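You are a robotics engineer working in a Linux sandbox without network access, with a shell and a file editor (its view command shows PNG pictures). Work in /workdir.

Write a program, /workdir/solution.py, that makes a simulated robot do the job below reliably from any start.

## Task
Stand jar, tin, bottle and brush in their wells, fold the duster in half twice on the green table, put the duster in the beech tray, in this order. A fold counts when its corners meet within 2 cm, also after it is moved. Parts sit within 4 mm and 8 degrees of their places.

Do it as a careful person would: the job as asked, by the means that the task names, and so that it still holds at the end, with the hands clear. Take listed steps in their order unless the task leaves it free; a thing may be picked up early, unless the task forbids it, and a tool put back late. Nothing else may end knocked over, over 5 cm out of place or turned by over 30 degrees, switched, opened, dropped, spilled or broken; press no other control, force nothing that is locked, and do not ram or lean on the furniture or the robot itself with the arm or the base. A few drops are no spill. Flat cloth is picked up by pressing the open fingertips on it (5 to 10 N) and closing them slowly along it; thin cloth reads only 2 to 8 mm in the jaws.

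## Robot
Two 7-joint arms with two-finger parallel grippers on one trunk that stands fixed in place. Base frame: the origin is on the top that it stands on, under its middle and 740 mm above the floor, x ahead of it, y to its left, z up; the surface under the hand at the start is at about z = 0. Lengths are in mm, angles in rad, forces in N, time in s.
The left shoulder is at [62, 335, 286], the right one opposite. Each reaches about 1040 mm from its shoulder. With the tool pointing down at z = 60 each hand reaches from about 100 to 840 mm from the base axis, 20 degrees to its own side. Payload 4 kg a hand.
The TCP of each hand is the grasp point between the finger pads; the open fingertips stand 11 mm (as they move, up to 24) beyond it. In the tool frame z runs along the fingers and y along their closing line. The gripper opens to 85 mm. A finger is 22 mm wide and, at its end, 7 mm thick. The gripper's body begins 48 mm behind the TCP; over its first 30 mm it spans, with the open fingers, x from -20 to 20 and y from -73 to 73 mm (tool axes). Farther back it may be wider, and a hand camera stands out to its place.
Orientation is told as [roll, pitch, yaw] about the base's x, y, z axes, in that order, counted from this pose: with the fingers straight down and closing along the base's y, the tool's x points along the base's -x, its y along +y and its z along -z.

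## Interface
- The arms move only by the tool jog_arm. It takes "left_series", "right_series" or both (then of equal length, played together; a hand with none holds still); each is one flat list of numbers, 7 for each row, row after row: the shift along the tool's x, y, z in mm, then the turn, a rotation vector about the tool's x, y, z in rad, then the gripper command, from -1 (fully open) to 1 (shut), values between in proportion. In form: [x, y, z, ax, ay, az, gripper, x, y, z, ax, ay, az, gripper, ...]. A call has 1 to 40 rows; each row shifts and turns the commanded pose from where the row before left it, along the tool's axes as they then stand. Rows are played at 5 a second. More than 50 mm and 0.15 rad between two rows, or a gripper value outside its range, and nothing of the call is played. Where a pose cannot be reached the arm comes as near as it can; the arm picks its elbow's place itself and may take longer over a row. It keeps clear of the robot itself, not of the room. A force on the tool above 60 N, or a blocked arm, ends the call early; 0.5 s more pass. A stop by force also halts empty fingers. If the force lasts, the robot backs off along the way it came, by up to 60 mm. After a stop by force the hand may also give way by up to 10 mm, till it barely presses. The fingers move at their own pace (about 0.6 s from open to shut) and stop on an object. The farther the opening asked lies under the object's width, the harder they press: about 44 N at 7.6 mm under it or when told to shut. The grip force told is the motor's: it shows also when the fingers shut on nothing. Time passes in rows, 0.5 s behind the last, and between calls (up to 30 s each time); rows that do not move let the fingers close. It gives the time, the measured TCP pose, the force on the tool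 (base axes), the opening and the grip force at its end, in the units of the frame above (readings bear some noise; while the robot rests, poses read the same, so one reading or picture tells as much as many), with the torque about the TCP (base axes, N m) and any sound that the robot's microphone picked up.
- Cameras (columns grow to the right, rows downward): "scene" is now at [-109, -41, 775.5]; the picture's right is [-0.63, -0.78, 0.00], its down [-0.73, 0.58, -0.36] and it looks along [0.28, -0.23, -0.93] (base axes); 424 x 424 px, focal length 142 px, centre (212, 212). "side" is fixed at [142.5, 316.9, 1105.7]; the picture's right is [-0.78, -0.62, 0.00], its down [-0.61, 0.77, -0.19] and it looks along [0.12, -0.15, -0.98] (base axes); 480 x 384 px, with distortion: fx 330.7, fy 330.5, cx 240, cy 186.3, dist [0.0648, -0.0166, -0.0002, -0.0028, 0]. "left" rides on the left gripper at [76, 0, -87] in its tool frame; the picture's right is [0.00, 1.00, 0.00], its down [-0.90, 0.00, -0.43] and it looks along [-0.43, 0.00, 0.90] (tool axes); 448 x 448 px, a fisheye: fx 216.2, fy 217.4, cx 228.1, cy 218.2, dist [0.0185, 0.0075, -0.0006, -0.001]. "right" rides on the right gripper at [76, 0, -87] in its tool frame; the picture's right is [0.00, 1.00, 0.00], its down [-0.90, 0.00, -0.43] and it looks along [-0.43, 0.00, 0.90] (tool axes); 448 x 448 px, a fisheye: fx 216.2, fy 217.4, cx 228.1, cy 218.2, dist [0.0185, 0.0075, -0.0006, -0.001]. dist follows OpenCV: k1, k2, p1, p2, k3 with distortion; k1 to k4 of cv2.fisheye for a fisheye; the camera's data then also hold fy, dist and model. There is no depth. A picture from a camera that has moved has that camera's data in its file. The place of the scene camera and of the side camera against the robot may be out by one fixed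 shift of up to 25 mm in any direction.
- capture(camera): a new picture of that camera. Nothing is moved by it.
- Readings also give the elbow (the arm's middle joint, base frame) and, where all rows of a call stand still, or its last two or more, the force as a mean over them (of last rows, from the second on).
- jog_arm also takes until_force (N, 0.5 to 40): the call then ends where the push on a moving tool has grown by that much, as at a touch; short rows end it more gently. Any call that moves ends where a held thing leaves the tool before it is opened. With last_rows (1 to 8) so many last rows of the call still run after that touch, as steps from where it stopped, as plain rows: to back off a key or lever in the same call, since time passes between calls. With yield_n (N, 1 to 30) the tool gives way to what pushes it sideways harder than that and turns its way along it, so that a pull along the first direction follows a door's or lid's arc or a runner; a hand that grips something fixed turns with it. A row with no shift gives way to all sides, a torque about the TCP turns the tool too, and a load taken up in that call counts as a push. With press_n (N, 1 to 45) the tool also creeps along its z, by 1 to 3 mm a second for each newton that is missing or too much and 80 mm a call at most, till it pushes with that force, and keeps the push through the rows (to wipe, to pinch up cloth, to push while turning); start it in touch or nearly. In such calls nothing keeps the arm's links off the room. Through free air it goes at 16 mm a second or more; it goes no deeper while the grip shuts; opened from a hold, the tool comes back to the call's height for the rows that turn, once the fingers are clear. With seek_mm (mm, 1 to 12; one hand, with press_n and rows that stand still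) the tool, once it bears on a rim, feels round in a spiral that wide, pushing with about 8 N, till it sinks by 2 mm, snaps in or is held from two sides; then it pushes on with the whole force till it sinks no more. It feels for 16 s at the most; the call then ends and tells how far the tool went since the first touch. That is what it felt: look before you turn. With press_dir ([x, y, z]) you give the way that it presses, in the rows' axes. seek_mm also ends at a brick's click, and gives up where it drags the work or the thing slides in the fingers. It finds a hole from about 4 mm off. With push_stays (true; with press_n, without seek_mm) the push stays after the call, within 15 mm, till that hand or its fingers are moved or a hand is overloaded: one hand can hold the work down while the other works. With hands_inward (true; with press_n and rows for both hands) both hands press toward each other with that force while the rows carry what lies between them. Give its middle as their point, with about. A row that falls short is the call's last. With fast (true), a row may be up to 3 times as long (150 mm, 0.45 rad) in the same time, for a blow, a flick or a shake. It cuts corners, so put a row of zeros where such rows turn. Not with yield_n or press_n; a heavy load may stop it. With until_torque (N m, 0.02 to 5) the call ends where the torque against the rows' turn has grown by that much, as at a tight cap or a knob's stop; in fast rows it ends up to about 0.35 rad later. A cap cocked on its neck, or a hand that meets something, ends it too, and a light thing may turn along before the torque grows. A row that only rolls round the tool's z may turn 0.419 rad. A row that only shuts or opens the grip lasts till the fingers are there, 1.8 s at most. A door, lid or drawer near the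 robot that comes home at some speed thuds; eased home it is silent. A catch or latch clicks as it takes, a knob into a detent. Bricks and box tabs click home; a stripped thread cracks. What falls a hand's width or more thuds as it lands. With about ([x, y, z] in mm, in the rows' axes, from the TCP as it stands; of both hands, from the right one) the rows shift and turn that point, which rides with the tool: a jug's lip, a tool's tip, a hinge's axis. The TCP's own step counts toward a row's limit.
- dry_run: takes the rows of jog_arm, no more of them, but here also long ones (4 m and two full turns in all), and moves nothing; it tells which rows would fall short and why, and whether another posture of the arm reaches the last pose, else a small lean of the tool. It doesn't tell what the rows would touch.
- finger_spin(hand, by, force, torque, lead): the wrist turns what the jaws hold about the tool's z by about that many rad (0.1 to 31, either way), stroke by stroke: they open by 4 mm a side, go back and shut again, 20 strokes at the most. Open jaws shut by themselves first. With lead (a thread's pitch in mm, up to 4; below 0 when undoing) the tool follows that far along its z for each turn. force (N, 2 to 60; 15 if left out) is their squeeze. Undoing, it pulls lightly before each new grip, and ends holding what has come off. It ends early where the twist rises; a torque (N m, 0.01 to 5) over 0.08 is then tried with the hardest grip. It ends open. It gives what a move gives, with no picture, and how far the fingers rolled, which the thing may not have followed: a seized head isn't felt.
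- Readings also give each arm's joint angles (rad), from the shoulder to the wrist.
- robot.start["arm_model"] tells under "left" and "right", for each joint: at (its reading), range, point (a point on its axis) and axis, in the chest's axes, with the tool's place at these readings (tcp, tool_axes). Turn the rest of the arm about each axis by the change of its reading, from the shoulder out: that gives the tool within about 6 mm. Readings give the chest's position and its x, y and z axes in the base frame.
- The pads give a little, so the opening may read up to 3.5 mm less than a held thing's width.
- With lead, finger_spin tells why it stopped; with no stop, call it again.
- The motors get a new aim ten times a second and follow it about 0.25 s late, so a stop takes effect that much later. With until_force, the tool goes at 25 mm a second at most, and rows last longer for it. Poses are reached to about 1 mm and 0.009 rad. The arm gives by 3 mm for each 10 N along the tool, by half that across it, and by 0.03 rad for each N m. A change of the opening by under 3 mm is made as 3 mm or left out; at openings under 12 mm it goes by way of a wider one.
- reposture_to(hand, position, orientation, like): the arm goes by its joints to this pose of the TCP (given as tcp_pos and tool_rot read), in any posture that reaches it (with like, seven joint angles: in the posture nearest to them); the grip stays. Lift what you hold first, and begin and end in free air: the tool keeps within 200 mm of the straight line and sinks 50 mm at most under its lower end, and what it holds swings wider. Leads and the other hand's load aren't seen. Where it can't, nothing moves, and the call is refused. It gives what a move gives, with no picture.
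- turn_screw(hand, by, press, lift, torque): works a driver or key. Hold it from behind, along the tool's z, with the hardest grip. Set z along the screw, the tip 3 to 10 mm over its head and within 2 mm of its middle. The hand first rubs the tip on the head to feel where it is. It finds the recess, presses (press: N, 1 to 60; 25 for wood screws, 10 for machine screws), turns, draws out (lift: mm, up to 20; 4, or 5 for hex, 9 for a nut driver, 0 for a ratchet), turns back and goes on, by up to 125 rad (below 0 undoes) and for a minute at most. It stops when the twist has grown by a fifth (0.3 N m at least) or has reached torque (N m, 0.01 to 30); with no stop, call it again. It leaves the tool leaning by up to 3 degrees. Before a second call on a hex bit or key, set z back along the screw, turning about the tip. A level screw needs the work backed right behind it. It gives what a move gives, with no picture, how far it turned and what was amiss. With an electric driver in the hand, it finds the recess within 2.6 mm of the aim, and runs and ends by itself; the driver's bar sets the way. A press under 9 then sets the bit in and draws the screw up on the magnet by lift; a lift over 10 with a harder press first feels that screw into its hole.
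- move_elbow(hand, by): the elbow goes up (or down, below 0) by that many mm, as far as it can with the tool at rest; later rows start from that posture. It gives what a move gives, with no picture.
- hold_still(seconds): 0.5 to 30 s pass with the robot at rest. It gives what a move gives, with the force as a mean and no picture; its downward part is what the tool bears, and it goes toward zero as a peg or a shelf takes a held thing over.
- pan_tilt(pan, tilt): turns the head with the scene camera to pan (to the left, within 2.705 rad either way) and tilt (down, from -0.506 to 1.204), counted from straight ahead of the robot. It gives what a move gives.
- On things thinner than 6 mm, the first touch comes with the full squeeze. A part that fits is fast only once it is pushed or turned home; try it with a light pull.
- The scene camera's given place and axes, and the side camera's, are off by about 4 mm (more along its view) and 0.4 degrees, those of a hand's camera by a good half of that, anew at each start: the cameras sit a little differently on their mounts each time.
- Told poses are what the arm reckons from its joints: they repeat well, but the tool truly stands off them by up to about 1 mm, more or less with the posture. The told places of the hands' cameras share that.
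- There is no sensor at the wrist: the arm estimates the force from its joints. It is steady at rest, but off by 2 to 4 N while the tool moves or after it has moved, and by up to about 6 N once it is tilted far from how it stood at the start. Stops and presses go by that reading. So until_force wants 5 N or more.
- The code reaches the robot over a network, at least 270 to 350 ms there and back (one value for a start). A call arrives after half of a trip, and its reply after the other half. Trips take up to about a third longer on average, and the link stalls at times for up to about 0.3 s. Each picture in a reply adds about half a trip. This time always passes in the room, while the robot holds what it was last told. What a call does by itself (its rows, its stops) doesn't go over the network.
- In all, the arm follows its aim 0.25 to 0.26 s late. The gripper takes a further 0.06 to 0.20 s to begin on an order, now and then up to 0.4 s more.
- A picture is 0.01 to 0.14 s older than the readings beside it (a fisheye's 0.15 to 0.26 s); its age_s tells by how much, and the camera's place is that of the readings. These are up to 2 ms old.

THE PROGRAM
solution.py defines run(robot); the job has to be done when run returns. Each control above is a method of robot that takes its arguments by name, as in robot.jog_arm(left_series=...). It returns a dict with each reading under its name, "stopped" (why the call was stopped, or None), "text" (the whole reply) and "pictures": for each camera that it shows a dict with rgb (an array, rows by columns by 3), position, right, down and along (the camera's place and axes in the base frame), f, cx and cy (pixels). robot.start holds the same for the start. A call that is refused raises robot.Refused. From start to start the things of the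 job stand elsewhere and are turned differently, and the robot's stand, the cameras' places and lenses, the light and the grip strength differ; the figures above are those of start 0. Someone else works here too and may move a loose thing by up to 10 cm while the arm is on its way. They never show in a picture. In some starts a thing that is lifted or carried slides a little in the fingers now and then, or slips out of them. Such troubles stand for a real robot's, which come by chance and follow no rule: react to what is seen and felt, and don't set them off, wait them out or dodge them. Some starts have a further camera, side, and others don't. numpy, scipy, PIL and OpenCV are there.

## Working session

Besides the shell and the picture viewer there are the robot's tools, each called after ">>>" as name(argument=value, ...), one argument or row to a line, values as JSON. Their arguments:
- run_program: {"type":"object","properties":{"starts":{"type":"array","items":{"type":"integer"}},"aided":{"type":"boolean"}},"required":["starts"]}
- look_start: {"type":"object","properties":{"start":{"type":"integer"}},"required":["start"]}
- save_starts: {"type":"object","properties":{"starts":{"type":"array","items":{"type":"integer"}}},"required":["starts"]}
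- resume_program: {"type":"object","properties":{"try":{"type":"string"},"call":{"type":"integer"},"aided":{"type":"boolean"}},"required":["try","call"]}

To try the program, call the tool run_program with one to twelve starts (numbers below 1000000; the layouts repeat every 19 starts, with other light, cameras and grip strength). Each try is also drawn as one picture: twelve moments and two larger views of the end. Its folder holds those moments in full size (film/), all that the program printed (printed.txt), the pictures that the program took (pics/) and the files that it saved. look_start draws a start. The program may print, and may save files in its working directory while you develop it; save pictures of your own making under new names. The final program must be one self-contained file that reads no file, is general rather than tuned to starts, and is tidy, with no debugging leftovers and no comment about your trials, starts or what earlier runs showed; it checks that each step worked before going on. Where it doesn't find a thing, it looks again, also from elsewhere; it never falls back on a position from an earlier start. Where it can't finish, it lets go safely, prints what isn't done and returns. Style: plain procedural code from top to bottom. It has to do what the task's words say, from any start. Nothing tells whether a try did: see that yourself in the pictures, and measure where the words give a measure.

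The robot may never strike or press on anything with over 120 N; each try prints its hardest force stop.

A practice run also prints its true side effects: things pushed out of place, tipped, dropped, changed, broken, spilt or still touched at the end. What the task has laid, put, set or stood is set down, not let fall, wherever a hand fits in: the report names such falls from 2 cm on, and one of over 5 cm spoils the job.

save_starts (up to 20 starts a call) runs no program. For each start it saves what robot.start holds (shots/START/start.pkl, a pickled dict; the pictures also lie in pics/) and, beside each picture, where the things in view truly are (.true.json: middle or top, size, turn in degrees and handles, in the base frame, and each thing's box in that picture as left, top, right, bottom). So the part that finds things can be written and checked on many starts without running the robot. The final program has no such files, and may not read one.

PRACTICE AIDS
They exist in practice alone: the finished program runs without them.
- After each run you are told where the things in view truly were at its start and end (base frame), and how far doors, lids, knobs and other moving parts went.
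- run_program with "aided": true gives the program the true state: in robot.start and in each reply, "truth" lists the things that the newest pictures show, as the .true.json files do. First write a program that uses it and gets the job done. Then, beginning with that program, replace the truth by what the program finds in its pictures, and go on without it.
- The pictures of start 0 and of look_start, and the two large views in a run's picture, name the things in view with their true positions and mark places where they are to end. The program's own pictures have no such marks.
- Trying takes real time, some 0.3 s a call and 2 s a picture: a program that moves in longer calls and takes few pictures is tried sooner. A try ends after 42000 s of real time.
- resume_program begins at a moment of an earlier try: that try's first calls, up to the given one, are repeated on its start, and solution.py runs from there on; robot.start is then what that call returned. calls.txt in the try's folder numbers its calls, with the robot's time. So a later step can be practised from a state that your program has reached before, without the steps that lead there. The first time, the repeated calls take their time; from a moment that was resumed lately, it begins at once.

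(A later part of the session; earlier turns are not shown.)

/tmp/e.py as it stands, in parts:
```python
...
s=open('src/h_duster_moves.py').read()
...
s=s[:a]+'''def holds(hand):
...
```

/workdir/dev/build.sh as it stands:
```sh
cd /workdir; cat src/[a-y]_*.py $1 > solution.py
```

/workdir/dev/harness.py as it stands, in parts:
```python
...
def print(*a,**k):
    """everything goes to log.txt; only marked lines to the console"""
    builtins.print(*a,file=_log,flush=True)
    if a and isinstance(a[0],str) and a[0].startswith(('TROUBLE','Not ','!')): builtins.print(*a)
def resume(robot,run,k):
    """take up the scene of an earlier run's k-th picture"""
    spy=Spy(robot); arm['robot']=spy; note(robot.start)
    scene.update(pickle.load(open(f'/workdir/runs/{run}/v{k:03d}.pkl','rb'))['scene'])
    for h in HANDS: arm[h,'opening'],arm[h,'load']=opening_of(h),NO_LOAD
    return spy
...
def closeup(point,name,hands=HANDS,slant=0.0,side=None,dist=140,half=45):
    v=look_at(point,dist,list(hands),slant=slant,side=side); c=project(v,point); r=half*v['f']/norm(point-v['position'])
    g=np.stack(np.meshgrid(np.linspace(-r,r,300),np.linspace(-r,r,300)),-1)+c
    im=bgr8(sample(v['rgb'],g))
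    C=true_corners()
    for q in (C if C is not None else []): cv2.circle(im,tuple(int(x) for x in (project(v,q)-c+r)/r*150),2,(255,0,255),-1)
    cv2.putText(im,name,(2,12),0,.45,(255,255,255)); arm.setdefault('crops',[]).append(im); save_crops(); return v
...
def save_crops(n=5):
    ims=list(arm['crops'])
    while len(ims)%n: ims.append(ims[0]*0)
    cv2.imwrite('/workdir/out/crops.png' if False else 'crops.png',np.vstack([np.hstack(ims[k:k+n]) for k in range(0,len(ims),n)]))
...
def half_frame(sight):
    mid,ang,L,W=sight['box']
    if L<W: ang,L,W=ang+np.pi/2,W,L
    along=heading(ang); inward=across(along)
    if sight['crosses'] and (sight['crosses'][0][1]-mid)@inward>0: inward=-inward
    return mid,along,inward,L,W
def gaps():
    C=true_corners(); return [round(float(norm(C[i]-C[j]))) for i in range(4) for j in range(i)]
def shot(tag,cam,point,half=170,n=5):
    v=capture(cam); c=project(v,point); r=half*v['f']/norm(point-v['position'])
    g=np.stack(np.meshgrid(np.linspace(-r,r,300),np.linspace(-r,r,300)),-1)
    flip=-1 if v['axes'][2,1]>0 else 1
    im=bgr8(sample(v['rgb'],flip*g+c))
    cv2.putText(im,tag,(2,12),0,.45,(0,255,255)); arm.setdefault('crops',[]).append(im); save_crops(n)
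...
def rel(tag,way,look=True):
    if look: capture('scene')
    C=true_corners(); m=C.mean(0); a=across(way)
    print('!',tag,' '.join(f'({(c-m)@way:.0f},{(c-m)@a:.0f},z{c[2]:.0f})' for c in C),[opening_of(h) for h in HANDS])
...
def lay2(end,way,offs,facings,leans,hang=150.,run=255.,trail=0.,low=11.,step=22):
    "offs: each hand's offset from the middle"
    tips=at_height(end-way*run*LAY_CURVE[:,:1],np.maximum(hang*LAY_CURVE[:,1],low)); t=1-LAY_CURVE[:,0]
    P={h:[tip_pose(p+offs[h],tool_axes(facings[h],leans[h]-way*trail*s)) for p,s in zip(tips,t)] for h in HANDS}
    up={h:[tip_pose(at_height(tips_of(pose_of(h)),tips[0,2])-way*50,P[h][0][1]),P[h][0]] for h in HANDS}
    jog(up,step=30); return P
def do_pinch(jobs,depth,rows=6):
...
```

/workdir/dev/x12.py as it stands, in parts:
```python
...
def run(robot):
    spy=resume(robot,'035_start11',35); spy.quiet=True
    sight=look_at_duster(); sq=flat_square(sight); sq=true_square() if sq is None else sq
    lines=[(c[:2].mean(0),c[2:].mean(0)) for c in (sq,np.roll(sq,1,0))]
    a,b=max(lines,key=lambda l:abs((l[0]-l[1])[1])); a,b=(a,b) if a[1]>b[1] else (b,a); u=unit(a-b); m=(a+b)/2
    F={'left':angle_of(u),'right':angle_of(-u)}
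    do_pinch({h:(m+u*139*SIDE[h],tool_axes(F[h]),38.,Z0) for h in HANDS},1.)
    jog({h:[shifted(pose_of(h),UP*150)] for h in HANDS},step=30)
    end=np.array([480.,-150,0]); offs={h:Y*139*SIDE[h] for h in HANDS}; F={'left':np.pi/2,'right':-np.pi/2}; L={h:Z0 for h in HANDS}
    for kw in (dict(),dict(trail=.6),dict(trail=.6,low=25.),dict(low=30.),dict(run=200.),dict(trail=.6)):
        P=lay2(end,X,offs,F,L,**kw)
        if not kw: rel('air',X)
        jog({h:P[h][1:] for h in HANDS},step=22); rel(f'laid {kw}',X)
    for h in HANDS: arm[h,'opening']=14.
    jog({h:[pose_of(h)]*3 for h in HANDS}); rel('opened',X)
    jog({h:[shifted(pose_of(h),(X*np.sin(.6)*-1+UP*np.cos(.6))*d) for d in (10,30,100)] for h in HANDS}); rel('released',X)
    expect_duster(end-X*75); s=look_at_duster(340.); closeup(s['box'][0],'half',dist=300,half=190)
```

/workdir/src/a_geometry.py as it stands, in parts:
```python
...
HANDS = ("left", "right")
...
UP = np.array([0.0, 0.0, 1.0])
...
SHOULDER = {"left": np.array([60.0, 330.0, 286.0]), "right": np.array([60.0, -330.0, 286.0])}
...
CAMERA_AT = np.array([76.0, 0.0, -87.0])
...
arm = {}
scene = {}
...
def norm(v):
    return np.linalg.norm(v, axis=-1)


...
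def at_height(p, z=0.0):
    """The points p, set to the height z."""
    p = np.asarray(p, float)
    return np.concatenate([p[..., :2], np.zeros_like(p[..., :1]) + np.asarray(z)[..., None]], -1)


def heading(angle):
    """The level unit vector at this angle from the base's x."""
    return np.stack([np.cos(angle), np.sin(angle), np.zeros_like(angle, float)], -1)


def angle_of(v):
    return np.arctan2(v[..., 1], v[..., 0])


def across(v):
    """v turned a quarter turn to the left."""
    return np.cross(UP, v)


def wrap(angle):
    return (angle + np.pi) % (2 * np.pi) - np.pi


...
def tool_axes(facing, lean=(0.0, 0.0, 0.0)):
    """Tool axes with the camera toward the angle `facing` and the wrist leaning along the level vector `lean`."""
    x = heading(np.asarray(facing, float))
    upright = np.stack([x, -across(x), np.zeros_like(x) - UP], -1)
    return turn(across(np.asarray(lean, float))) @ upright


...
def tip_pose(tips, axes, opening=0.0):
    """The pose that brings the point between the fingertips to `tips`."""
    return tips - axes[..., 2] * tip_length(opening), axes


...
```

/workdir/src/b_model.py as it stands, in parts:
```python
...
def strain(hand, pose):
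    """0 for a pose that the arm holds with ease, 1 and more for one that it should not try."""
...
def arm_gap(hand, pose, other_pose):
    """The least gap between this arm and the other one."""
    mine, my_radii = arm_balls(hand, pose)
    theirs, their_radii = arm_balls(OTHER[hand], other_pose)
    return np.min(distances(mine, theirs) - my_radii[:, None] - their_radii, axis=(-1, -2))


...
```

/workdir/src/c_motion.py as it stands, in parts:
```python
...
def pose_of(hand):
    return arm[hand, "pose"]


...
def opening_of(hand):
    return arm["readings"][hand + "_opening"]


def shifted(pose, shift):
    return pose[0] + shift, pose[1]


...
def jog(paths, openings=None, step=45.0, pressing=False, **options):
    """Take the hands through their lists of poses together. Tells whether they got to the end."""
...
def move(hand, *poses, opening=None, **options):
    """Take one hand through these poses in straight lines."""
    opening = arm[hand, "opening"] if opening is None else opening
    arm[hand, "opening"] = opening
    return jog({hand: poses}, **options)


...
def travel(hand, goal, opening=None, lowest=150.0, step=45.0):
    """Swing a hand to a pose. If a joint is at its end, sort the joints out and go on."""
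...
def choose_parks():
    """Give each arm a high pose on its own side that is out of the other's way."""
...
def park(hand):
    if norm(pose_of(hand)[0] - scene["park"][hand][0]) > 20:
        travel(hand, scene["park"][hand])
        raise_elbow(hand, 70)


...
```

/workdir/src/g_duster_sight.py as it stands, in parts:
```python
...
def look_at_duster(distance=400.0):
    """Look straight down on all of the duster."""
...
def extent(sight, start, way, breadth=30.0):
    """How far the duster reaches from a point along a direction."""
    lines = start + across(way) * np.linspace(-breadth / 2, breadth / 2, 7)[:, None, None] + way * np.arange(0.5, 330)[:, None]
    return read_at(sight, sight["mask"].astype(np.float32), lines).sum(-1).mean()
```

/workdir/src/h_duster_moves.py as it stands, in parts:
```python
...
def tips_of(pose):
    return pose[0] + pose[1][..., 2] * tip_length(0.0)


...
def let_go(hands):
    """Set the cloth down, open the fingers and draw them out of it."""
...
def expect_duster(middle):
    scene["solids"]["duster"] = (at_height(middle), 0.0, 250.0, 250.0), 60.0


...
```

```bash
cd /workdir; cat > dev/x13.py <<'EOF'
X,Y=np.eye(3)[:2]; Z0=np.zeros(3)
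def spread4():
    g=gaps(); return f'max {max(g)} {g}'
def run(robot):
    spy=resume(robot,'045_start11',12); spy.quiet=True
    sight=look_at_duster(340.); mid,along,inward,L,W=half_frame(sight); along=along*np.sign(along[1])
    edge=mid-inward*extent(sight,mid,-inward); fold=mid+inward*extent(sight,mid,inward)
    print('!',mid.round(),edge.round(),fold.round(),L,W)
    a=edge+inward*40; b=fold-inward*10
    F={'left':angle_of(-along),'right':angle_of(inward)}; Ln={'left':Z0,'right':inward*.4}
    do_pinch({'left':(a,tool_axes(F['left']),54.,inward),'right':(b,tool_axes(F['right'],Ln['right']),38.,Z0)},2.)
    rel('pinched',Y)
    jog({h:[shifted(pose_of(h),UP*150)] for h in HANDS},step=20)
    rel('lifted',Y)
    shot('air','scene',(a+b)/2+UP*90,150)
    span=norm(a-b); end=np.array([400.,20,0]); F={'left':-np.pi/2,'right':0.}; Ln={'left':Z0,'right':X*.4}
    for extra,kw in ((0,dict()),(10,dict()),(20,dict()),(20,dict(trail=.4)),(10,dict(run=200.)),(10,dict())):
        offs={'left':-X*(span+extra)/2,'right':X*(span+extra)/2}
        P=lay2(end,Y,offs,F,Ln,**kw)
        if not kw: rel('air',Y)
        jog({h:P[h][1:] for h in HANDS},step=22); rel(f'laid {extra} {kw}',Y); print('!  ',spread4())
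    for h in HANDS: arm[h,'opening']=20.
    jog({h:[pose_of(h)]*3 for h in HANDS})
    jog({h:[shifted(pose_of(h),UP*d) for d in (10,30,100)] for h in HANDS}); rel('released',Y); print('!  ',spread4())
    expect_duster(end-Y*75); s=look_at_duster(340.); closeup(s['box'][0],'quarter',dist=250,half=120)
EOF
sh dev/build.sh "dev/harness.py dev/x13.py"; python -c "import solution"
```

```text
(no output)
```

>>> resume_program(
  try="045_start11",
  call=185,
  aided=true,
)

```text
start 11: the program ran to its end; ended at 606 s after 46 calls; force stops 0; side effects: none; picture: runs/046_start11/film.png
truly, at the start (base frame, mm): oak holder middle [202.0, 147.0, 14.0], turned -98.0 degrees; beeswax jar middle [367.0, 343.0, 27.0], turned -50.0 degrees; polish tin middle [367.0, 101.0, 43.0], turned 75.0 degrees; oil bottle middle [447.0, 40.0, 15.0], turned -172.0 degrees; stubby brush middle [394.0, 178.0, 53.0], turned -104.0 degrees; duster middle [140.0, 775.0, 23.0], its own corners [[94.0, 778.0, 1.0], [145.0, 854.0, 5.0], [211.0, 844.0, 2.0], [98.0, 695.0, 4.0]], 17% lying open; green table top [115.0, 260.0, 0.0], turned 90.0 degrees; beech tray top [399.0, 795.0, 4.0], turned 92.0 degrees; polish board middle [389.0, 184.0, 4.0], turned 94.0 degrees; beech tray middle [399.0, 795.0, 13.0], turned 92.0 degrees
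truly, at the end (base frame, mm): oak holder middle [203.0, 147.0, 14.0], turned -98.0 degrees; beeswax jar middle [212.0, 215.0, 35.0], turned 76.0 degrees; polish tin middle [205.0, 161.0, 43.0], turned 111.0 degrees; oil bottle middle [198.0, 112.0, 50.0], turned 174.0 degrees; stubby brush middle [192.0, 69.0, 53.0], turned -82.0 degrees; duster middle [342.0, -120.0, 12.0], its own corners [[326.0, -256.0, 1.0], [278.0, -153.0, 17.0], [242.0, -146.0, 1.0], [297.0, 54.0, 1.0]], 35% lying open; green table top [115.0, 260.0, 0.0], turned 90.0 degrees; beech tray top [399.0, 795.0, 4.0], turned 92.0 degrees; polish board middle [389.0, 184.0, 4.0], turned 94.0 degrees
! [ 370. -144.    0.] [ 288. -144.    0.] [ 451. -144.    0.] 330.0 162.0
! pinch ['right', 'left'] [0.0, 2.3] [0.0, 2.3]
! pinched (-158,-4,z1) (-143,0,z1) (149,6,z6) (152,-2,z1) [2.3, 0.0]
! lifted (-154,1,z1) (-10,-31,z20) (10,28,z38) (156,3,z1) [2.3, 0.0]
! air (-151,1,z1) (-8,-24,z25) (1,21,z42) (159,3,z1) [2.3, 0.0]
! laid 0 {} (-145,4,z1) (-11,-23,z31) (-8,14,z46) (165,6,z1) [2.3, 0.0]
!   max 310 [140, 145, 40, 310, 181, 179]
! air (-143,2,z1) (-11,-22,z35) (-14,15,z51) (167,4,z1) [2.3, 0.0]
! laid 10 {} (-177,-33,z1) (-24,-12,z8) (74,50,z6) (128,-6,z1) [2.3, 0.0]
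!   max 306 [155, 264, 116, 306, 152, 78]
! air (-178,-33,z1) (-25,-12,z7) (74,50,z5) (128,-6,z1) [2.3, 0.0]
! laid 20 {} (-176,-36,z1) (-8,-10,z4) (52,50,z29) (132,-4,z1) [2.3, 0.0]
!   max 309 [169, 245, 89, 309, 140, 100]
! laid 20 {'trail': 0.4} (-147,-32,z1) (-6,1,z18) (-7,31,z25) (161,-1,z1) [2.3, 0.0]
!   max 310 [146, 155, 31, 310, 168, 173]
! laid 10 {'run': 200.0} (-142,-34,z1) (-8,3,z25) (-16,33,z38) (166,-3,z1) [2.3, 0.0]
!   max 310 [140, 147, 34, 310, 177, 190]
! air (-138,-33,z1) (-11,3,z29) (-22,33,z44) (171,-3,z1) [2.3, 0.0]
! laid 10 {} (-130,-32,z1) (-17,4,z30) (-34,32,z51) (180,-3,z1) [2.3, 0.0]
!   max 311 [122, 126, 39, 311, 199, 223]
! released (-131,-40,z1) (-28,8,z17) (-21,44,z1) (179,-11,z1) [20.5, 20.1]
!   max 311 [115, 138, 40, 311, 208, 207]
```

```bash
cd /workdir; cat >> dev/harness.py <<'EOF'
def observe2(eye,frm=np.array([0,-1.,0]),hand='right'):
    axes=tool_axes(angle_of(frm),frm*1.3); pose=(eye-axes[:,2]*175-axes@CAMERA_AT,axes)
    if pose_of(hand)[0][2]>200: travel(hand,shifted(pose,UP*70+frm*40),opening=85.)
    move(hand,pose); scene['park'][hand]=pose_of(hand)
def wrench(h):
    r=arm['readings']; return np.r_[r[h+'_contact_force'],r[h+'_wrist_torque']]
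def spread4():
    g=gaps(); return f'max {max(g)} {g}'
EOF
cat > dev/x14.py <<'EOF'
X,Y=np.eye(3)[:2]; Z0=np.zeros(3)
def film(tag,edge,inward,inset,width,depth,drop,most,hand='left'):
    point=edge+inward*inset
    f=min([angle_of(inward)+s for s in (np.pi/2,-np.pi/2)],key=lambda f:abs(wrap(f+1.0)))
    def at(h,o):
        tilt=min(drop/max(o,1),most); axes=tool_axes(f,-inward*tilt)
        return tip_pose(point-axes[:,1]*np.sign(axes[:,1]@inward)*o/2+UP*h,axes,o)
    eye=edge+inward*20+UP*10
    travel(hand,at(70,width),opening=width,lowest=90.)
    observe2(eye)
    move(hand,at(14,width)); w0=wrench(hand); jog({hand:[at(-depth,width)]*2},pressing=True,step=8.)
    log=[]
    def S(t): w=wrench(hand)-w0; log.append(f'o{opening_of(hand)} F{w[2]:.0f} T{w[3:]@across(inward):.2f}'); shot(f'{tag} {log[-1]}','right',eye,42,4)
    S('down')
    for shares in ((.9,.8,.7,.6,.5),(.4,.3,.2,.1,0.,0.)):
        jog({hand:[at(-depth+0.6*(1-s),width*s) for s in shares]},{hand:[width*s for s in shares]},pressing=True); S(str(shares[-1]))
    jog({hand:[at(-depth+h,0.) for h in (4,8,30)]}); S('up'); print('!',tag,log)
    jog({hand:[at(8,0.)]}); let_go([hand])
def run(robot):
    spy=resume(robot,'045_start11',12); spy.quiet=True
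    sight=look_at_duster(340.); mid,along,inward,L,W=half_frame(sight); scene['solids'].pop('duster'); along=along*-np.sign(along[1])
    park('right')
    for s,drop,most,depth in ((-95,0,0,2.),(-30,2.5,.15,0.),(35,4,.25,0.),(100,2.5,.15,1.5)):
        p=mid+along*s; edge=p-inward*extent(sight,p,-inward)
        film(f'{drop},{depth}',edge,inward,40,54,depth,drop,most)
    rel('end',X)
EOF
sh dev/build.sh "dev/harness.py dev/x14.py"; python -c "import solution"
```

```text
(no output)
```

>>> resume_program(
  try="045_start11",
  call=185,
  aided=true,
)

```text
start 11: the program crashed; ended at 585 s after 32 calls; force stops 0; side effects: none; picture: runs/047_start11/film.png
truly, at the start (base frame, mm): oak holder middle [202.0, 147.0, 14.0], turned -98.0 degrees; beeswax jar middle [367.0, 343.0, 27.0], turned -50.0 degrees; polish tin middle [367.0, 101.0, 43.0], turned 75.0 degrees; oil bottle middle [447.0, 40.0, 15.0], turned -172.0 degrees; stubby brush middle [394.0, 178.0, 53.0], turned -104.0 degrees; duster middle [140.0, 775.0, 23.0], its own corners [[94.0, 778.0, 1.0], [145.0, 854.0, 5.0], [211.0, 844.0, 2.0], [98.0, 695.0, 4.0]], 17% lying open; green table top [115.0, 260.0, 0.0], turned 90.0 degrees; beech tray top [399.0, 795.0, 4.0], turned 92.0 degrees; polish board middle [389.0, 184.0, 4.0], turned 94.0 degrees; beech tray middle [399.0, 795.0, 13.0], turned 92.0 degrees
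truly, at the end (base frame, mm): oak holder middle [203.0, 147.0, 14.0], turned -98.0 degrees; beeswax jar middle [212.0, 215.0, 35.0], turned 76.0 degrees; polish tin middle [205.0, 161.0, 43.0], turned 111.0 degrees; oil bottle middle [198.0, 112.0, 50.0], turned 174.0 degrees; stubby brush middle [192.0, 69.0, 53.0], turned -82.0 degrees; duster middle [367.0, -132.0, 5.0], its own corners [[277.0, -274.0, 1.0], [274.0, -258.0, 1.0], [295.0, 14.0, 6.0], [308.0, 21.0, 1.0]], 47% lying open; green table top [115.0, 260.0, 0.0], turned 90.0 degrees; beech tray top [399.0, 795.0, 4.0], turned 92.0 degrees; polish board middle [389.0, 184.0, 4.0], turned 94.0 degrees
! 0,2.0 ['o54.7 F7 T-0.07', 'o26.2 F8 T-0.16', 'o4.2 F7 T-0.06', 'o2.3 F0 T0.04']
! 2.5,0.0 ['o54.7 F7 T0.35', 'o27.0 F6 T0.28', 'o2.3 F3 T0.01', 'o2.3 F-1 T-0.04']
Traceback (most recent call last):
  File "solution.py", line 2052, in run
    film(f'{drop},{depth}',edge,inward,40,54,depth,drop,most)
    ~~~~^^^^^^^^^^^^^^^^^^^^^^^^^^^^^^^^^^^^^^^^^^^^^^^^^^^^^
  File "solution.py", line 2036, in film
    travel(hand,at(70,width),opening=width,lowest=90.)
    ~~~~~~^^^^^^^^^^^^^^^^^^^^^^^^^^^^^^^^^^^^^^^^^^^^
  File "solution.py", line 403, in travel
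    raise Trouble(f"the {hand} hand was stopped on its way: {arm['readings']['stopped']}")
<run_path>.Trouble: the left hand was stopped on its way: stopped in row 7 (right hand): the arm was blocked (hand on the other arm); the commanded pose is now the measured one
```

View /workdir/runs/047_start11/crops.png

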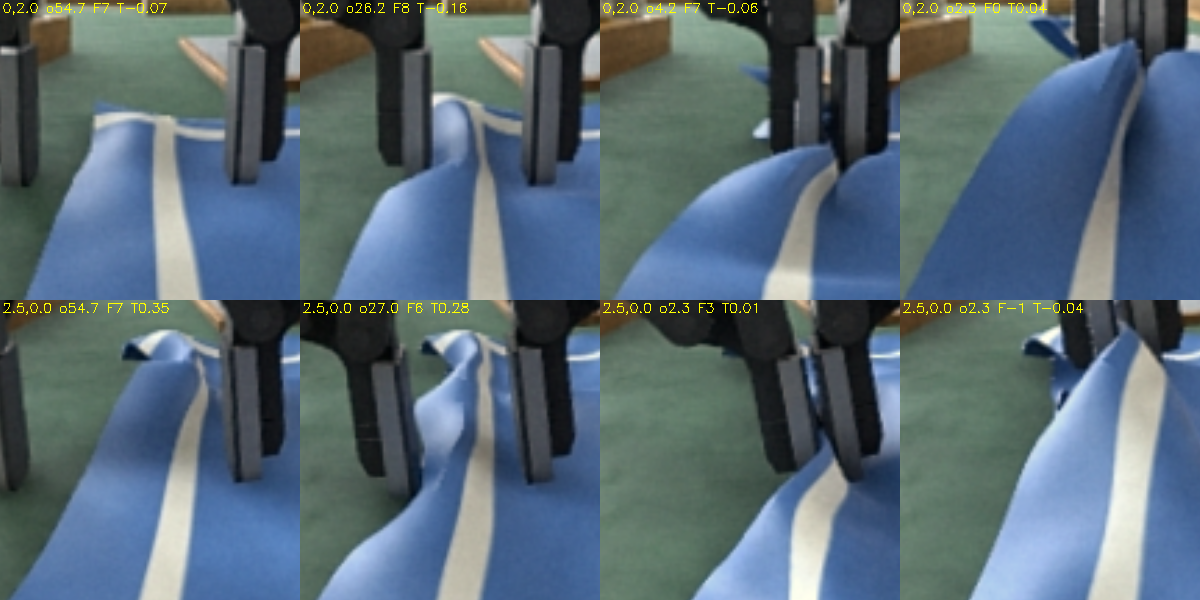

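```bash
cd /workdir; cat >> dev/harness.py <<'EOF'
def scoop(hand,tag,edge,inward,inset,width,depth,drop,most,facing=None,rows=10,outer=0.,pics=True):
    point=edge+inward*inset
    f=min([angle_of(inward)+s for s in (np.pi/2,-np.pi/2)],key=lambda f:abs(wrap(f-angle_of(point-SHOULDER[hand])))) if facing is None else facing
    def at(h,o):
        tilt=np.clip(drop/max(o,1),-most,most); axes=tool_axes(f,-inward*tilt)
        return tip_pose(point-inward*(width-o)*outer-axes[:,1]*np.sign(axes[:,1]@inward)*o/2+UP*h,axes,o)
    travel(hand,at(70,width),opening=width,lowest=90.)
    move(hand,at(14,width)); w0=wrench(hand); jog({hand:[at(-depth,width)]*2},pressing=True,step=8.)
    log=[]
    def S(pic): 
        w=wrench(hand)-w0; log.append(f'o{opening_of(hand)} F{w[2]:.0f} T{w[3:]@across(inward):.2f}')
        if pic and pics: shot(f'{tag} {log[-1]}',hand,edge+inward*20,75,5)
    S(0)
    shares=list(np.linspace(1,0,rows+1)[1:])+[0.,0.]
    jog({hand:[at(-depth+0.6*(1-s),width*s) for s in shares]},{hand:[width*s for s in shares]},pressing=True); S(0)
    jog({hand:[at(-depth+h,0.) for h in (4,8,30)]}); S(1); print('!',tag,log)
    return at
EOF
cat > dev/x14.py <<'EOF'
X,Y=np.eye(3)[:2]; Z0=np.zeros(3)
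def run(robot):
    spy=resume(robot,'045_start11',12); spy.quiet=True
    sight=look_at_duster(340.); mid,along,inward,L,W=half_frame(sight); scene['solids'].pop('duster'); along=along*-np.sign(along[1])
    park('right')
    for s,inset,width,depth,drop,most in ((0,40,54,0.,2.5,.15),(-80,30,44,-1.,4,.2),(80,50,64,1.,2.5,.15)):
        p=mid+along*s; edge=p-inward*extent(sight,p,-inward)
        at=scoop('left',f'{inset},{drop}',edge,inward,inset,width,depth,drop,most)
        jog({'left':[at(8,0.)]}); let_go(['left'])
    for s,inset,width,depth,drop,most in ((1,30,44,0.,2.5,.15),(-1,20,34,0.,2.5,.15)):
        p=mid+inward*10; edge=p+s*along*extent(sight,p,s*along)
        at=scoop('left',f'end {inset},{drop}',edge,-s*along,inset,width,depth,drop,most)
        jog({'left':[at(8,0.)]}); let_go(['left'])
    rel('end',X)
EOF
sh dev/build.sh "dev/harness.py dev/x14.py"; python -c "import solution"
```

```text
(no output)
```

>>> resume_program(
  try="045_start11",
  call=185,
  aided=true,
)

```text
start 11: the program ran to its end; ended at 614 s after 44 calls; force stops 0; side effects: none; picture: runs/048_start11/film.png
truly, at the start (base frame, mm): oak holder middle [202.0, 147.0, 14.0], turned -98.0 degrees; beeswax jar middle [367.0, 343.0, 27.0], turned -50.0 degrees; polish tin middle [367.0, 101.0, 43.0], turned 75.0 degrees; oil bottle middle [447.0, 40.0, 15.0], turned -172.0 degrees; stubby brush middle [394.0, 178.0, 53.0], turned -104.0 degrees; duster middle [140.0, 775.0, 23.0], its own corners [[94.0, 778.0, 1.0], [145.0, 854.0, 5.0], [211.0, 844.0, 2.0], [98.0, 695.0, 4.0]], 17% lying open; green table top [115.0, 260.0, 0.0], turned 90.0 degrees; beech tray top [399.0, 795.0, 4.0], turned 92.0 degrees; polish board middle [389.0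, 184.0, 4.0], turned 94.0 degrees; beech tray middle [399.0, 795.0, 13.0], turned 92.0 degrees
truly, at the end (base frame, mm): oak holder middle [203.0, 147.0, 14.0], turned -98.0 degrees; beeswax jar middle [212.0, 215.0, 35.0], turned 76.0 degrees; polish tin middle [205.0, 161.0, 43.0], turned 111.0 degrees; oil bottle middle [198.0, 112.0, 50.0], turned 174.0 degrees; stubby brush middle [192.0, 69.0, 53.0], turned -82.0 degrees; duster middle [365.0, -150.0, 5.0], its own corners [[300.0, -300.0, 1.0], [312.0, -289.0, 3.0], [280.0, 0.0, 4.0], [292.0, -3.0, 1.0]], 47% lying open; green table top [115.0, 260.0, 0.0], turned 90.0 degrees; beech tray top [399.0, 795.0, 4.0], turned 92.0 degrees; polish board middle [389.0, 184.0, 4.0], turned 94.0 degrees
! 40,2.5 ['o54.7 F8 T0.22', 'o2.3 F4 T-0.05', 'o2.3 F-1 T0.22']
! 30,4 ['o44.8 F10 T0.21', 'o3.0 F3 T-0.00', 'o3.0 F-1 T0.06']
! 50,2.5 ['o64.2 F7 T0.14', 'o4.6 F3 T-0.13', 'o4.2 F-0 T-0.00']
! end 30,2.5 ['o44.1 F4 T0.09', 'o2.3 F4 T-0.09', 'o2.3 F-0 T0.14']
! end 20,2.5 ['o35.0 F7 T0.21', 'o1.5 F2 T-0.18', 'o0.8 F-1 T-0.34']
! end (4,-152,z1) (16,-141,z3) (-16,148,z4) (-4,145,z1) [30.0, 84.7]
```

View /workdir/runs/048_start11/crops.png

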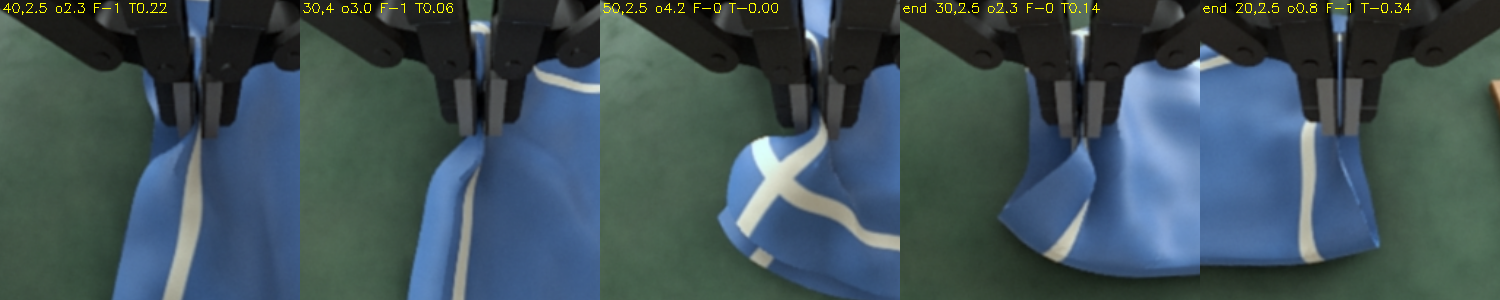

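```bash
cd /workdir; cat >> dev/harness.py <<'EOF'
def scoop2(hand,tag,edge,inward,inset,width,stages,facing=None,n=5):
    "stages: lists of (inner finger's inset, opening, height of inner tip, height of outer tip); a picture after each"
    f=min([angle_of(inward)+s for s in (np.pi/2,-np.pi/2)],key=lambda f:abs(wrap(f-angle_of(edge-SHOULDER[hand])))) if facing is None else facing
    def at(i,o,hi,ho):
        tilt=np.clip((hi-ho)/(o+7),-.2,.2); axes=tool_axes(f,-inward*tilt)
        return tip_pose(edge+inward*i-axes[:,1]*np.sign(axes[:,1]@inward)*o/2+UP*hi,axes,o)
    i,o,hi,ho=stages[0][0]
    travel(hand,at(i,o,hi+70,ho+70),opening=o,lowest=90.)
    move(hand,at(i,o,hi+14,ho+14)); w0=wrench(hand); log=[]
    for st in stages:
        jog({hand:[at(*s) for s in st]},{hand:[s[1] for s in st]},pressing=True,step=8.)
        w=wrench(hand)-w0; log.append(f'o{opening_of(hand)} F{w[2]:.0f} T{w[3:]@across(inward):.2f}')
        shot(f'{tag} {log[-1]}',hand,edge+inward*20,60,n)
    print('!',tag,log); return at
EOF
cat > dev/x14.py <<'EOF'
X,Y=np.eye(3)[:2]; Z0=np.zeros(3)
def plain(i,w,hi,ho,ho2):
    f=lambda ss:[(i,w*s,hi,ho if w*s>i else ho2) for s in ss]
    return [f((1,1,.9,.8,.7,.6)),f((.5,.4,.3)),f((.2,.1,0,0,0)),[(i,0,hi+h,ho2+h) for h in (4,8,30)]]
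def retract(i,w,hi,d):
    f=lambda ss:[(i,w*s,hi,hi-1.2) for s in ss]
    return [[(i-d,w,hi+1,hi+6)]*2+[(i-d+d*s,w,hi+1,hi+6) for s in (.33,.66,1)]+f((1,1)),f((.85,.7,.55,.4)),f((.25,.1,0,0,0)),[(i,0,hi+h,hi-1.2+h) for h in (4,8,30)]]
def run(robot):
    spy=resume(robot,'045_start11',12); spy.quiet=True
    sight=look_at_duster(340.); mid,along,inward,L,W=half_frame(sight); scene['solids'].pop('duster'); along=along*-np.sign(along[1])
    park('right')
    for s,tag,st in ((0,'retract',retract(44,36,-1.,16)),(-85,'soft',plain(40,52,-.5,-2.5,-1.7)),(85,'hard',plain(40,52,-3.5,-5.5,-4.7))):
        p=mid+along*s; edge=p-inward*extent(sight,p,-inward)
        at=scoop2('left',tag,edge,inward,0,0,st,n=4)
        jog({'left':[at(st[-1][-1][0],0,8,7)]}); let_go(['left'])
    rel('end',X)
EOF
sh dev/build.sh "dev/harness.py dev/x14.py"; python -c "import solution"
```

```text
(no output)
```

>>> resume_program(
  try="045_start11",
  call=185,
  aided=true,
)

```text
start 11: the program ran to its end; ended at 592 s after 40 calls; force stops 0; side effects: none; picture: runs/049_start11/film.png
truly, at the start (base frame, mm): oak holder middle [202.0, 147.0, 14.0], turned -98.0 degrees; beeswax jar middle [367.0, 343.0, 27.0], turned -50.0 degrees; polish tin middle [367.0, 101.0, 43.0], turned 75.0 degrees; oil bottle middle [447.0, 40.0, 15.0], turned -172.0 degrees; stubby brush middle [394.0, 178.0, 53.0], turned -104.0 degrees; duster middle [140.0, 775.0, 23.0], its own corners [[94.0, 778.0, 1.0], [145.0, 854.0, 5.0], [211.0, 844.0, 2.0], [98.0, 695.0, 4.0]], 17% lying open; green table top [115.0, 260.0, 0.0], turned 90.0 degrees; beech tray top [399.0, 795.0, 4.0], turned 92.0 degrees; polish board middle [389.0, 184.0, 4.0], turned 94.0 degrees; beech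 tray middle [399.0, 795.0, 13.0], turned 92.0 degrees
truly, at the end (base frame, mm): oak holder middle [203.0, 147.0, 14.0], turned -98.0 degrees; beeswax jar middle [212.0, 215.0, 35.0], turned 76.0 degrees; polish tin middle [205.0, 161.0, 43.0], turned 111.0 degrees; oil bottle middle [198.0, 112.0, 50.0], turned 174.0 degrees; stubby brush middle [192.0, 69.0, 53.0], turned -82.0 degrees; duster middle [373.0, -149.0, 5.0], its own corners [[293.0, -287.0, 1.0], [297.0, -274.0, 3.0], [286.0, -12.0, 7.0], [297.0, -3.0, 1.0]], 47% lying open; green table top [115.0, 260.0, 0.0], turned 90.0 degrees; beech tray top [399.0, 795.0, 4.0], turned 92.0 degrees; polish board middle [389.0, 184.0, 4.0], turned 94.0 degrees
! retract ['o36.9 F6 T0.13', 'o13.7 F8 T0.17', 'o7.2 F6 T0.06', 'o6.8 F0 T-0.07']
! soft ['o31.2 F4 T-0.16', 'o14.1 F6 T0.06', 'o2.7 F5 T-0.24', 'o2.7 F-0 T-0.14']
! hard ['o31.2 F8 T0.08', 'o14.4 F7 T-0.43', 'o6.5 F7 T0.01', 'o6.5 F-2 T-0.13']
! end (-0,-143,z1) (4,-130,z3) (-7,132,z7) (4,141,z1) [30.4, 84.7]
```

View /workdir/runs/049_start11/crops.png

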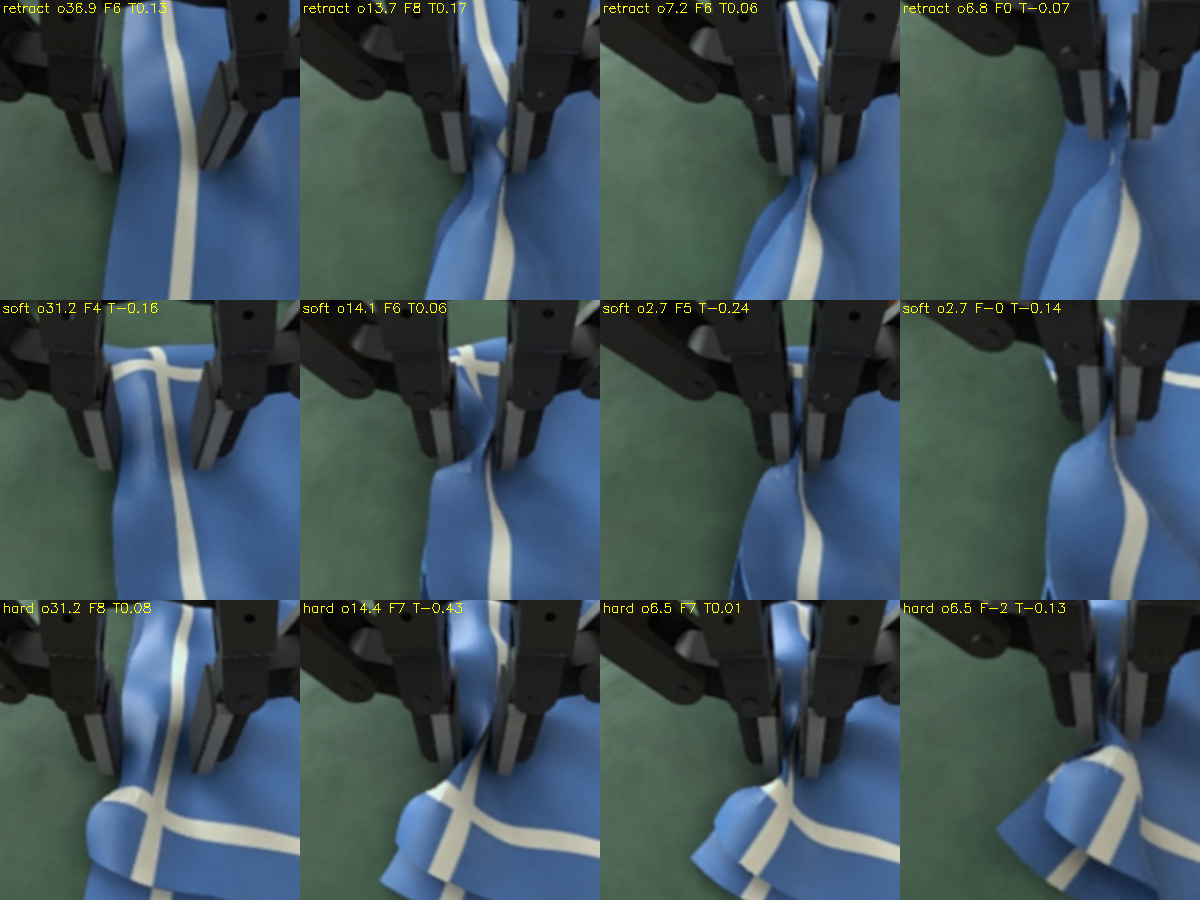

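```bash
cd /workdir; cat > dev/x15.py <<'EOF'
X,Y=np.eye(3)[:2]; Z0=np.zeros(3)
def run(robot):
    spy=resume(robot,'045_start11',12); spy.quiet=True
    sight=look_at_duster(340.); mid,along,inward,L,W=half_frame(sight); along=along*np.sign(along[1])
    edge=mid-inward*extent(sight,mid,-inward); fold=mid+inward*extent(sight,mid,inward)
    b=fold-inward*12; f=angle_of(inward)
    do_pinch({'right':(b,tool_axes(f),38.,Z0)},1.)
    R=lambda h,back=0,lean=.6: tip_pose(b+UP*h+inward*back,tool_axes(f,inward*lean))
    g=angle_of(-inward) if 0 else f+np.pi
    print('!',strain('left',tip_pose(edge,tool_axes(g,-inward*.3))))
    Lp=lambda p,o,lean=.3: tip_pose(p,tool_axes(g,-inward*lean),o)
    jog({'right':[R(60,10)]},step=15); scene['park']['right']=pose_of('right'); scene['solids'].pop('duster')
    travel('left',Lp(edge-inward*10+UP*110,70),opening=70.)
    for h,back in ((60,10),(90,20),(115,30)):
        jog({'right':[R(h,back)]*2},step=15); shot(f'h{h}','left',mid+UP*30,130,4); rel(f'h{h}',Y,False)
    reach=np.sqrt(145**2-115**2); M=b+inward*(30-reach); p=M+inward*reach*35/145
    print('! gap',arm_gap('left',Lp(p+UP*7,70),pose_of('right')))
    move('left',Lp(p-inward*20+UP*60,70),Lp(p+UP*7,70),step=15,until_force=10); shot('astride','left',p+UP*20,80,4)
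    jog({'left':[Lp(p+UP*7,o) for o in (55,40,25,10,0,0,0)]},{'left':[55,40,25,10,0,0,0]}); shot(f'shut {opening_of("left")}','left',p+UP*20,80,4)
    span=norm(tips_of(pose_of('left'))-tips_of(pose_of('right'))); print('! span',span,opening_of('left'))
    c=b+inward*30
    jog({'left':[Lp(c-inward*span*np.cos(a)+UP*(115-span*np.sin(a)+40*k),0) for k,a in enumerate((.9,.45,0))],'right':[R(115+40*k,30) for k in range(3)]},step=15)
    rel('lifted',Y); shot('air','left',c-inward*span+UP*120,130,4)
    end=np.array([400.,20,0]); F={'left':np.pi,'right':0.}; Ln={'left':-X*.3,'right':X*.4}
    for extra,kw in ((0,dict()),(8,dict()),(8,dict(trail=-.5))):
        offs={'left':-X*(span+extra)/2,'right':X*(span+extra)/2}
        P=lay2(end,Y,offs,F,Ln,low=14.,**kw)
        jog({h:P[h][1:] for h in HANDS},step=22); rel(f'laid {extra} {kw}',Y); print('!  ',spread4())
    for h in HANDS: arm[h,'opening']=20.
    jog({h:[pose_of(h)]*3 for h in HANDS})
    jog({h:[shifted(pose_of(h),-pose_of(h)[1][:,2]*d) for d in (10,30,100)] for h in HANDS}); rel('released',Y); print('!  ',spread4())
    choose_parks(); expect_duster(end-Y*75); s=look_at_duster(340.); closeup(s['box'][0],'quarter',dist=250,half=120); save_crops(4)
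EOF
sh dev/build.sh "dev/harness.py dev/x15.py"; python -c "import solution"
```

```text
(no output)
```

>>> resume_program(
  try="045_start11",
  call=185,
  aided=true,
)

```text
start 11: the program ran to its end; ended at 625 s after 48 calls; force stops 0; side effects: none; picture: runs/050_start11/film.png
truly, at the start (base frame, mm): oak holder middle [202.0, 147.0, 14.0], turned -98.0 degrees; beeswax jar middle [367.0, 343.0, 27.0], turned -50.0 degrees; polish tin middle [367.0, 101.0, 43.0], turned 75.0 degrees; oil bottle middle [447.0, 40.0, 15.0], turned -172.0 degrees; stubby brush middle [394.0, 178.0, 53.0], turned -104.0 degrees; duster middle [140.0, 775.0, 23.0], its own corners [[94.0, 778.0, 1.0], [145.0, 854.0, 5.0], [211.0, 844.0, 2.0], [98.0, 695.0, 4.0]], 17% lying open; green table top [115.0, 260.0, 0.0], turned 90.0 degrees; beech tray top [399.0, 795.0, 4.0], turned 92.0 degrees; polish board middle [389.0, 184.0, 4.0], turned 94.0 degrees; beech tray middle [399.0, 795.0, 13.0], turned 92.0 degrees
truly, at the end (base frame, mm): oak holder middle [203.0, 147.0, 14.0], turned -98.0 degrees; beeswax jar middle [212.0, 215.0, 35.0], turned 76.0 degrees; polish tin middle [205.0, 161.0, 43.0], turned 111.0 degrees; oil bottle middle [198.0, 112.0, 50.0], turned 174.0 degrees; stubby brush middle [192.0, 69.0, 53.0], turned -82.0 degrees; duster middle [367.0, -172.0, 23.0], its own corners [[267.0, -202.0, 14.0], [296.0, -220.0, 11.0], [287.0, -118.0, 1.0], [284.0, -139.0, 8.0]], 18% lying open; green table top [115.0, 260.0, 0.0], turned 90.0 degrees; beech tray top [399.0, 795.0, 4.0], turned 92.0 degrees; polish board middle [389.0, 184.0, 4.0], turned 94.0 degrees
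! pinch ['right'] [3.0] [3.0]
! 0.0
! h60 (-122,-2,z1) (-112,-1,z2) (116,5,z9) (118,-1,z1) [69.9, 3.0]
! h90 (-90,-2,z1) (-80,-2,z2) (84,5,z9) (86,-1,z1) [69.9, 3.0]
! h115 (-61,-3,z1) (-48,-4,z3) (56,7,z7) (54,0,z1) [69.9, 3.0]
! gap 28.38377298024811
! span 125.69886494277644 6.1
! lifted (-9,-6,z83) (-9,-2,z106) (21,8,z101) (-2,-2,z91) [6.1, 3.0]
! laid 0 {} (-9,-6,z85) (-8,-2,z108) (20,9,z103) (-2,-2,z93) [6.1, 3.0]
!   max 37 [23, 37, 30, 11, 16, 27]
! laid 8 {} (-8,-4,z90) (-8,-2,z112) (18,10,z106) (-2,-2,z96) [6.1, 3.0]
!   max 34 [22, 34, 28, 9, 17, 25]
! laid 8 {'trail': -0.5} (-8,-6,z92) (-7,-4,z114) (14,12,z107) (0,-2,z99) [6.1, 3.0]
!   max 32 [22, 32, 27, 11, 17, 21]
! released (-32,16,z14) (-50,-12,z11) (52,-4,z1) (31,-0,z8) [20.1, 20.1]
!   max 103 [34, 87, 103, 66, 82, 22]
```

View /workdir/runs/050_start11/crops.png

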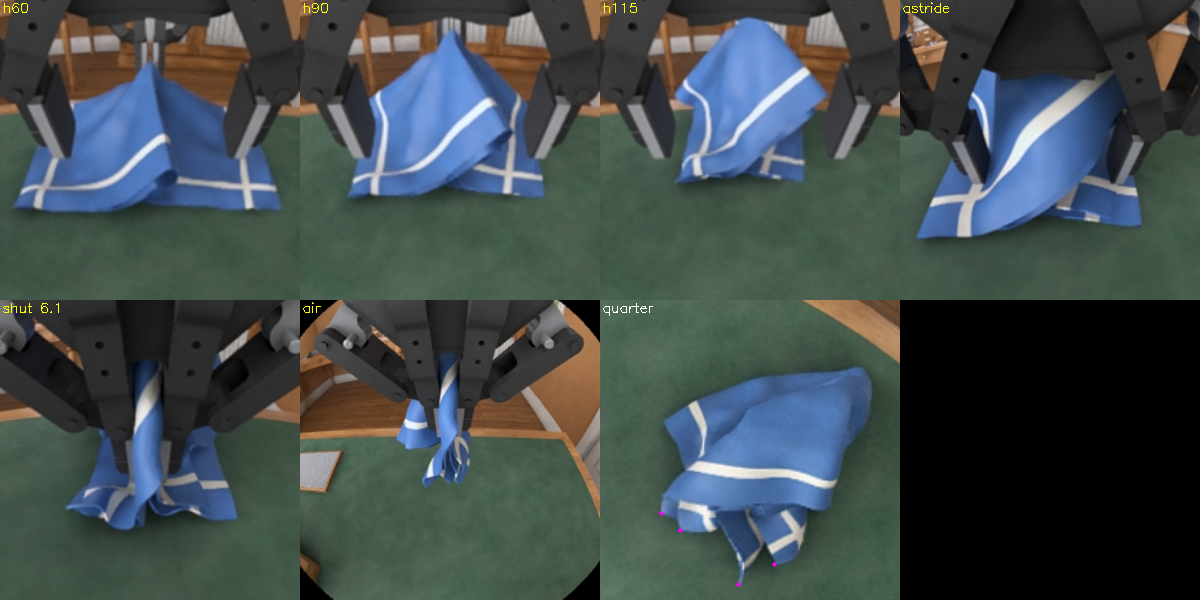

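```bash
cd /workdir; grep -v '^!' runs/050_start11/log.txt | cut -c1-220 | tail -8; cat > dev/x15.py <<'EOF'
X,Y=np.eye(3)[:2]; Z0=np.zeros(3)
def run(robot):
    spy=resume(robot,'045_start11',12); spy.quiet=True
    sight=look_at_duster(340.); mid,along,inward,L,W=half_frame(sight); along=along*np.sign(along[1])
    edge=mid-inward*extent(sight,mid,-inward); fold=mid+inward*extent(sight,mid,inward)
    b=fold-inward*12; f=angle_of(inward)
    do_pinch({'right':(b,tool_axes(f),38.,Z0)},1.)
    R=lambda h,back=0,lean=.45: tip_pose(b+UP*h+inward*back,tool_axes(f,inward*lean))
    g=f+np.pi
    Lp=lambda p,o,lean=.15: tip_pose(p,tool_axes(g,-inward*lean),o)
    jog({'right':[R(24)]},step=15); scene['park']['right']=pose_of('right'); scene['solids'].pop('duster')
    travel('left',Lp(edge-inward*10+UP*90,64),opening=64.)
    for h in (24,32,40):
        jog({'right':[R(h)]*2},step=15); shot(f'h{h}','left',mid-inward*40+UP*20,100,4); rel(f'h{h}',Y,False)
    p=edge+inward*26
    move('left',Lp(p+UP*60,64),Lp(p+UP*5,64),step=15); shot('astride','left',p+UP*15,70,4)
    os=(52,40,28,16,6,0,0,0)
    jog({'left':[Lp(p+UP*5,o) for o in os]},{'left':os}); shot(f'shut {opening_of("left")}','left',p+UP*15,70,4)
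    span=norm(at_height(p-b)); print('! span',span,opening_of('left'))
    jog({'left':[Lp(p+UP*z,0) for z in (32,170)],'right':[R(40),R(175)]},step=15)
    rel('lifted',Y); shot('air','left',p+UP*120,100,4)
    end=np.array([400.,20,0]); F={'left':np.pi,'right':0.}; Ln={'left':-X*.2,'right':X*.45}
    for extra,kw in ((0,dict()),(6,dict()),(6,dict(trail=-.4))):
        offs={'left':-X*(span+extra)/2,'right':X*(span+extra)/2}
        P=lay2(end,Y,offs,F,Ln,hang=140.,low=14.,**kw)
        jog({h:P[h][1:] for h in HANDS},step=22); rel(f'laid {extra} {kw}',Y); print('!  ',spread4(),arm['readings']['stopped'])
    for h in HANDS: arm[h,'opening']=20.
    jog({h:[pose_of(h)]*3 for h in HANDS})
    jog({h:[shifted(pose_of(h),-pose_of(h)[1][:,2]*d) for d in (10,30,100)] for h in HANDS}); rel('released',Y); print('!  ',spread4())
    choose_parks(); expect_duster(end-Y*75); s=look_at_duster(340.); closeup(s['box'][0],'quarter',dist=250,half=120); save_crops(4)
EOF
sh dev/build.sh "dev/harness.py dev/x15.py"; python -c "import solution"
```

```text
   [33] jog_arm t=590.7 ['left hand out of reach, approached as far as the arm can: row 1 (row 1: the arm would meet the other arm; short by 26.0 mm and 0.0 rad)']
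   [34] jog_arm t=592.7 ['left hand out of reach, approached as far as the arm can: row 1 (row 1: the arm would meet the other arm; short by 20.0 mm and 0.035 rad)']
   [39] jog_arm t=604.4 ['left hand out of reach, approached as far as the arm can: row 2 (row 2: the arm would meet the other arm; short by 41.0 mm and 0.122 rad)']
   [40] jog_arm t=605.5 ['left hand out of reach, approached as far as the arm can: row 1 (row 1: the arm would meet the other arm; short by 9.0 mm and 0.0 rad)']
sort left [1.81, 0.761, 1.25, 1.365, -0.524, 1.279, 2.36]
sorted left [1.042, -0.173, 0.01, 2.327, 0.042, 0.241, 0.956]
sight v014 t=622 area 0.18 whole True []
   true [[267.0, -202.0, 14.0], [296.0, -220.0, 11.0], [287.0, -118.0, 1.0], [284.0, -139.0, 8.0]] 0.18 gaps [34, 87, 103, 66, 82, 22]
```

```bash
cd /workdir; python - <<'EOF'
s=open('dev/x15.py').read()
s=s.replace("""    end=np.array([400.,20,0]); F={'left':np.pi,'right':0.}; Ln={'left':-X*.2,'right':X*.45}
""","""    c=(p+b)/2
    jog({h:[tip_pose(c+heading(a+(h=='left')*np.pi)*span/2+UP*185,tool_axes(a+(h=='left')*np.pi,heading(a+(h=='left')*np.pi)*.33)) for a in np.linspace(0,-np.pi/2,7)] for h in HANDS},step=15)
    end=np.array([470.,-150,0]); F={'left':np.pi/2,'right':-np.pi/2}; Ln={'left':Y*.3,'right':-Y*.3}
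""").replace("offs={'left':-X*(span+extra)/2,'right':X*(span+extra)/2}","offs={'left':Y*(span+extra)/2,'right':-Y*(span+extra)/2}").replace("lay2(end,Y","lay2(end,X").replace("{kw}',Y)","{kw}',X)").replace("'released',Y","'released',X").replace("end-Y*75","end-X*75").replace("hang=140.,","hang=140.,run=230.,")
open('dev/x15.py','w').write(s)
EOF
sh dev/build.sh "dev/harness.py dev/x15.py"; python -c "import solution"
```

```text
(no output)
```

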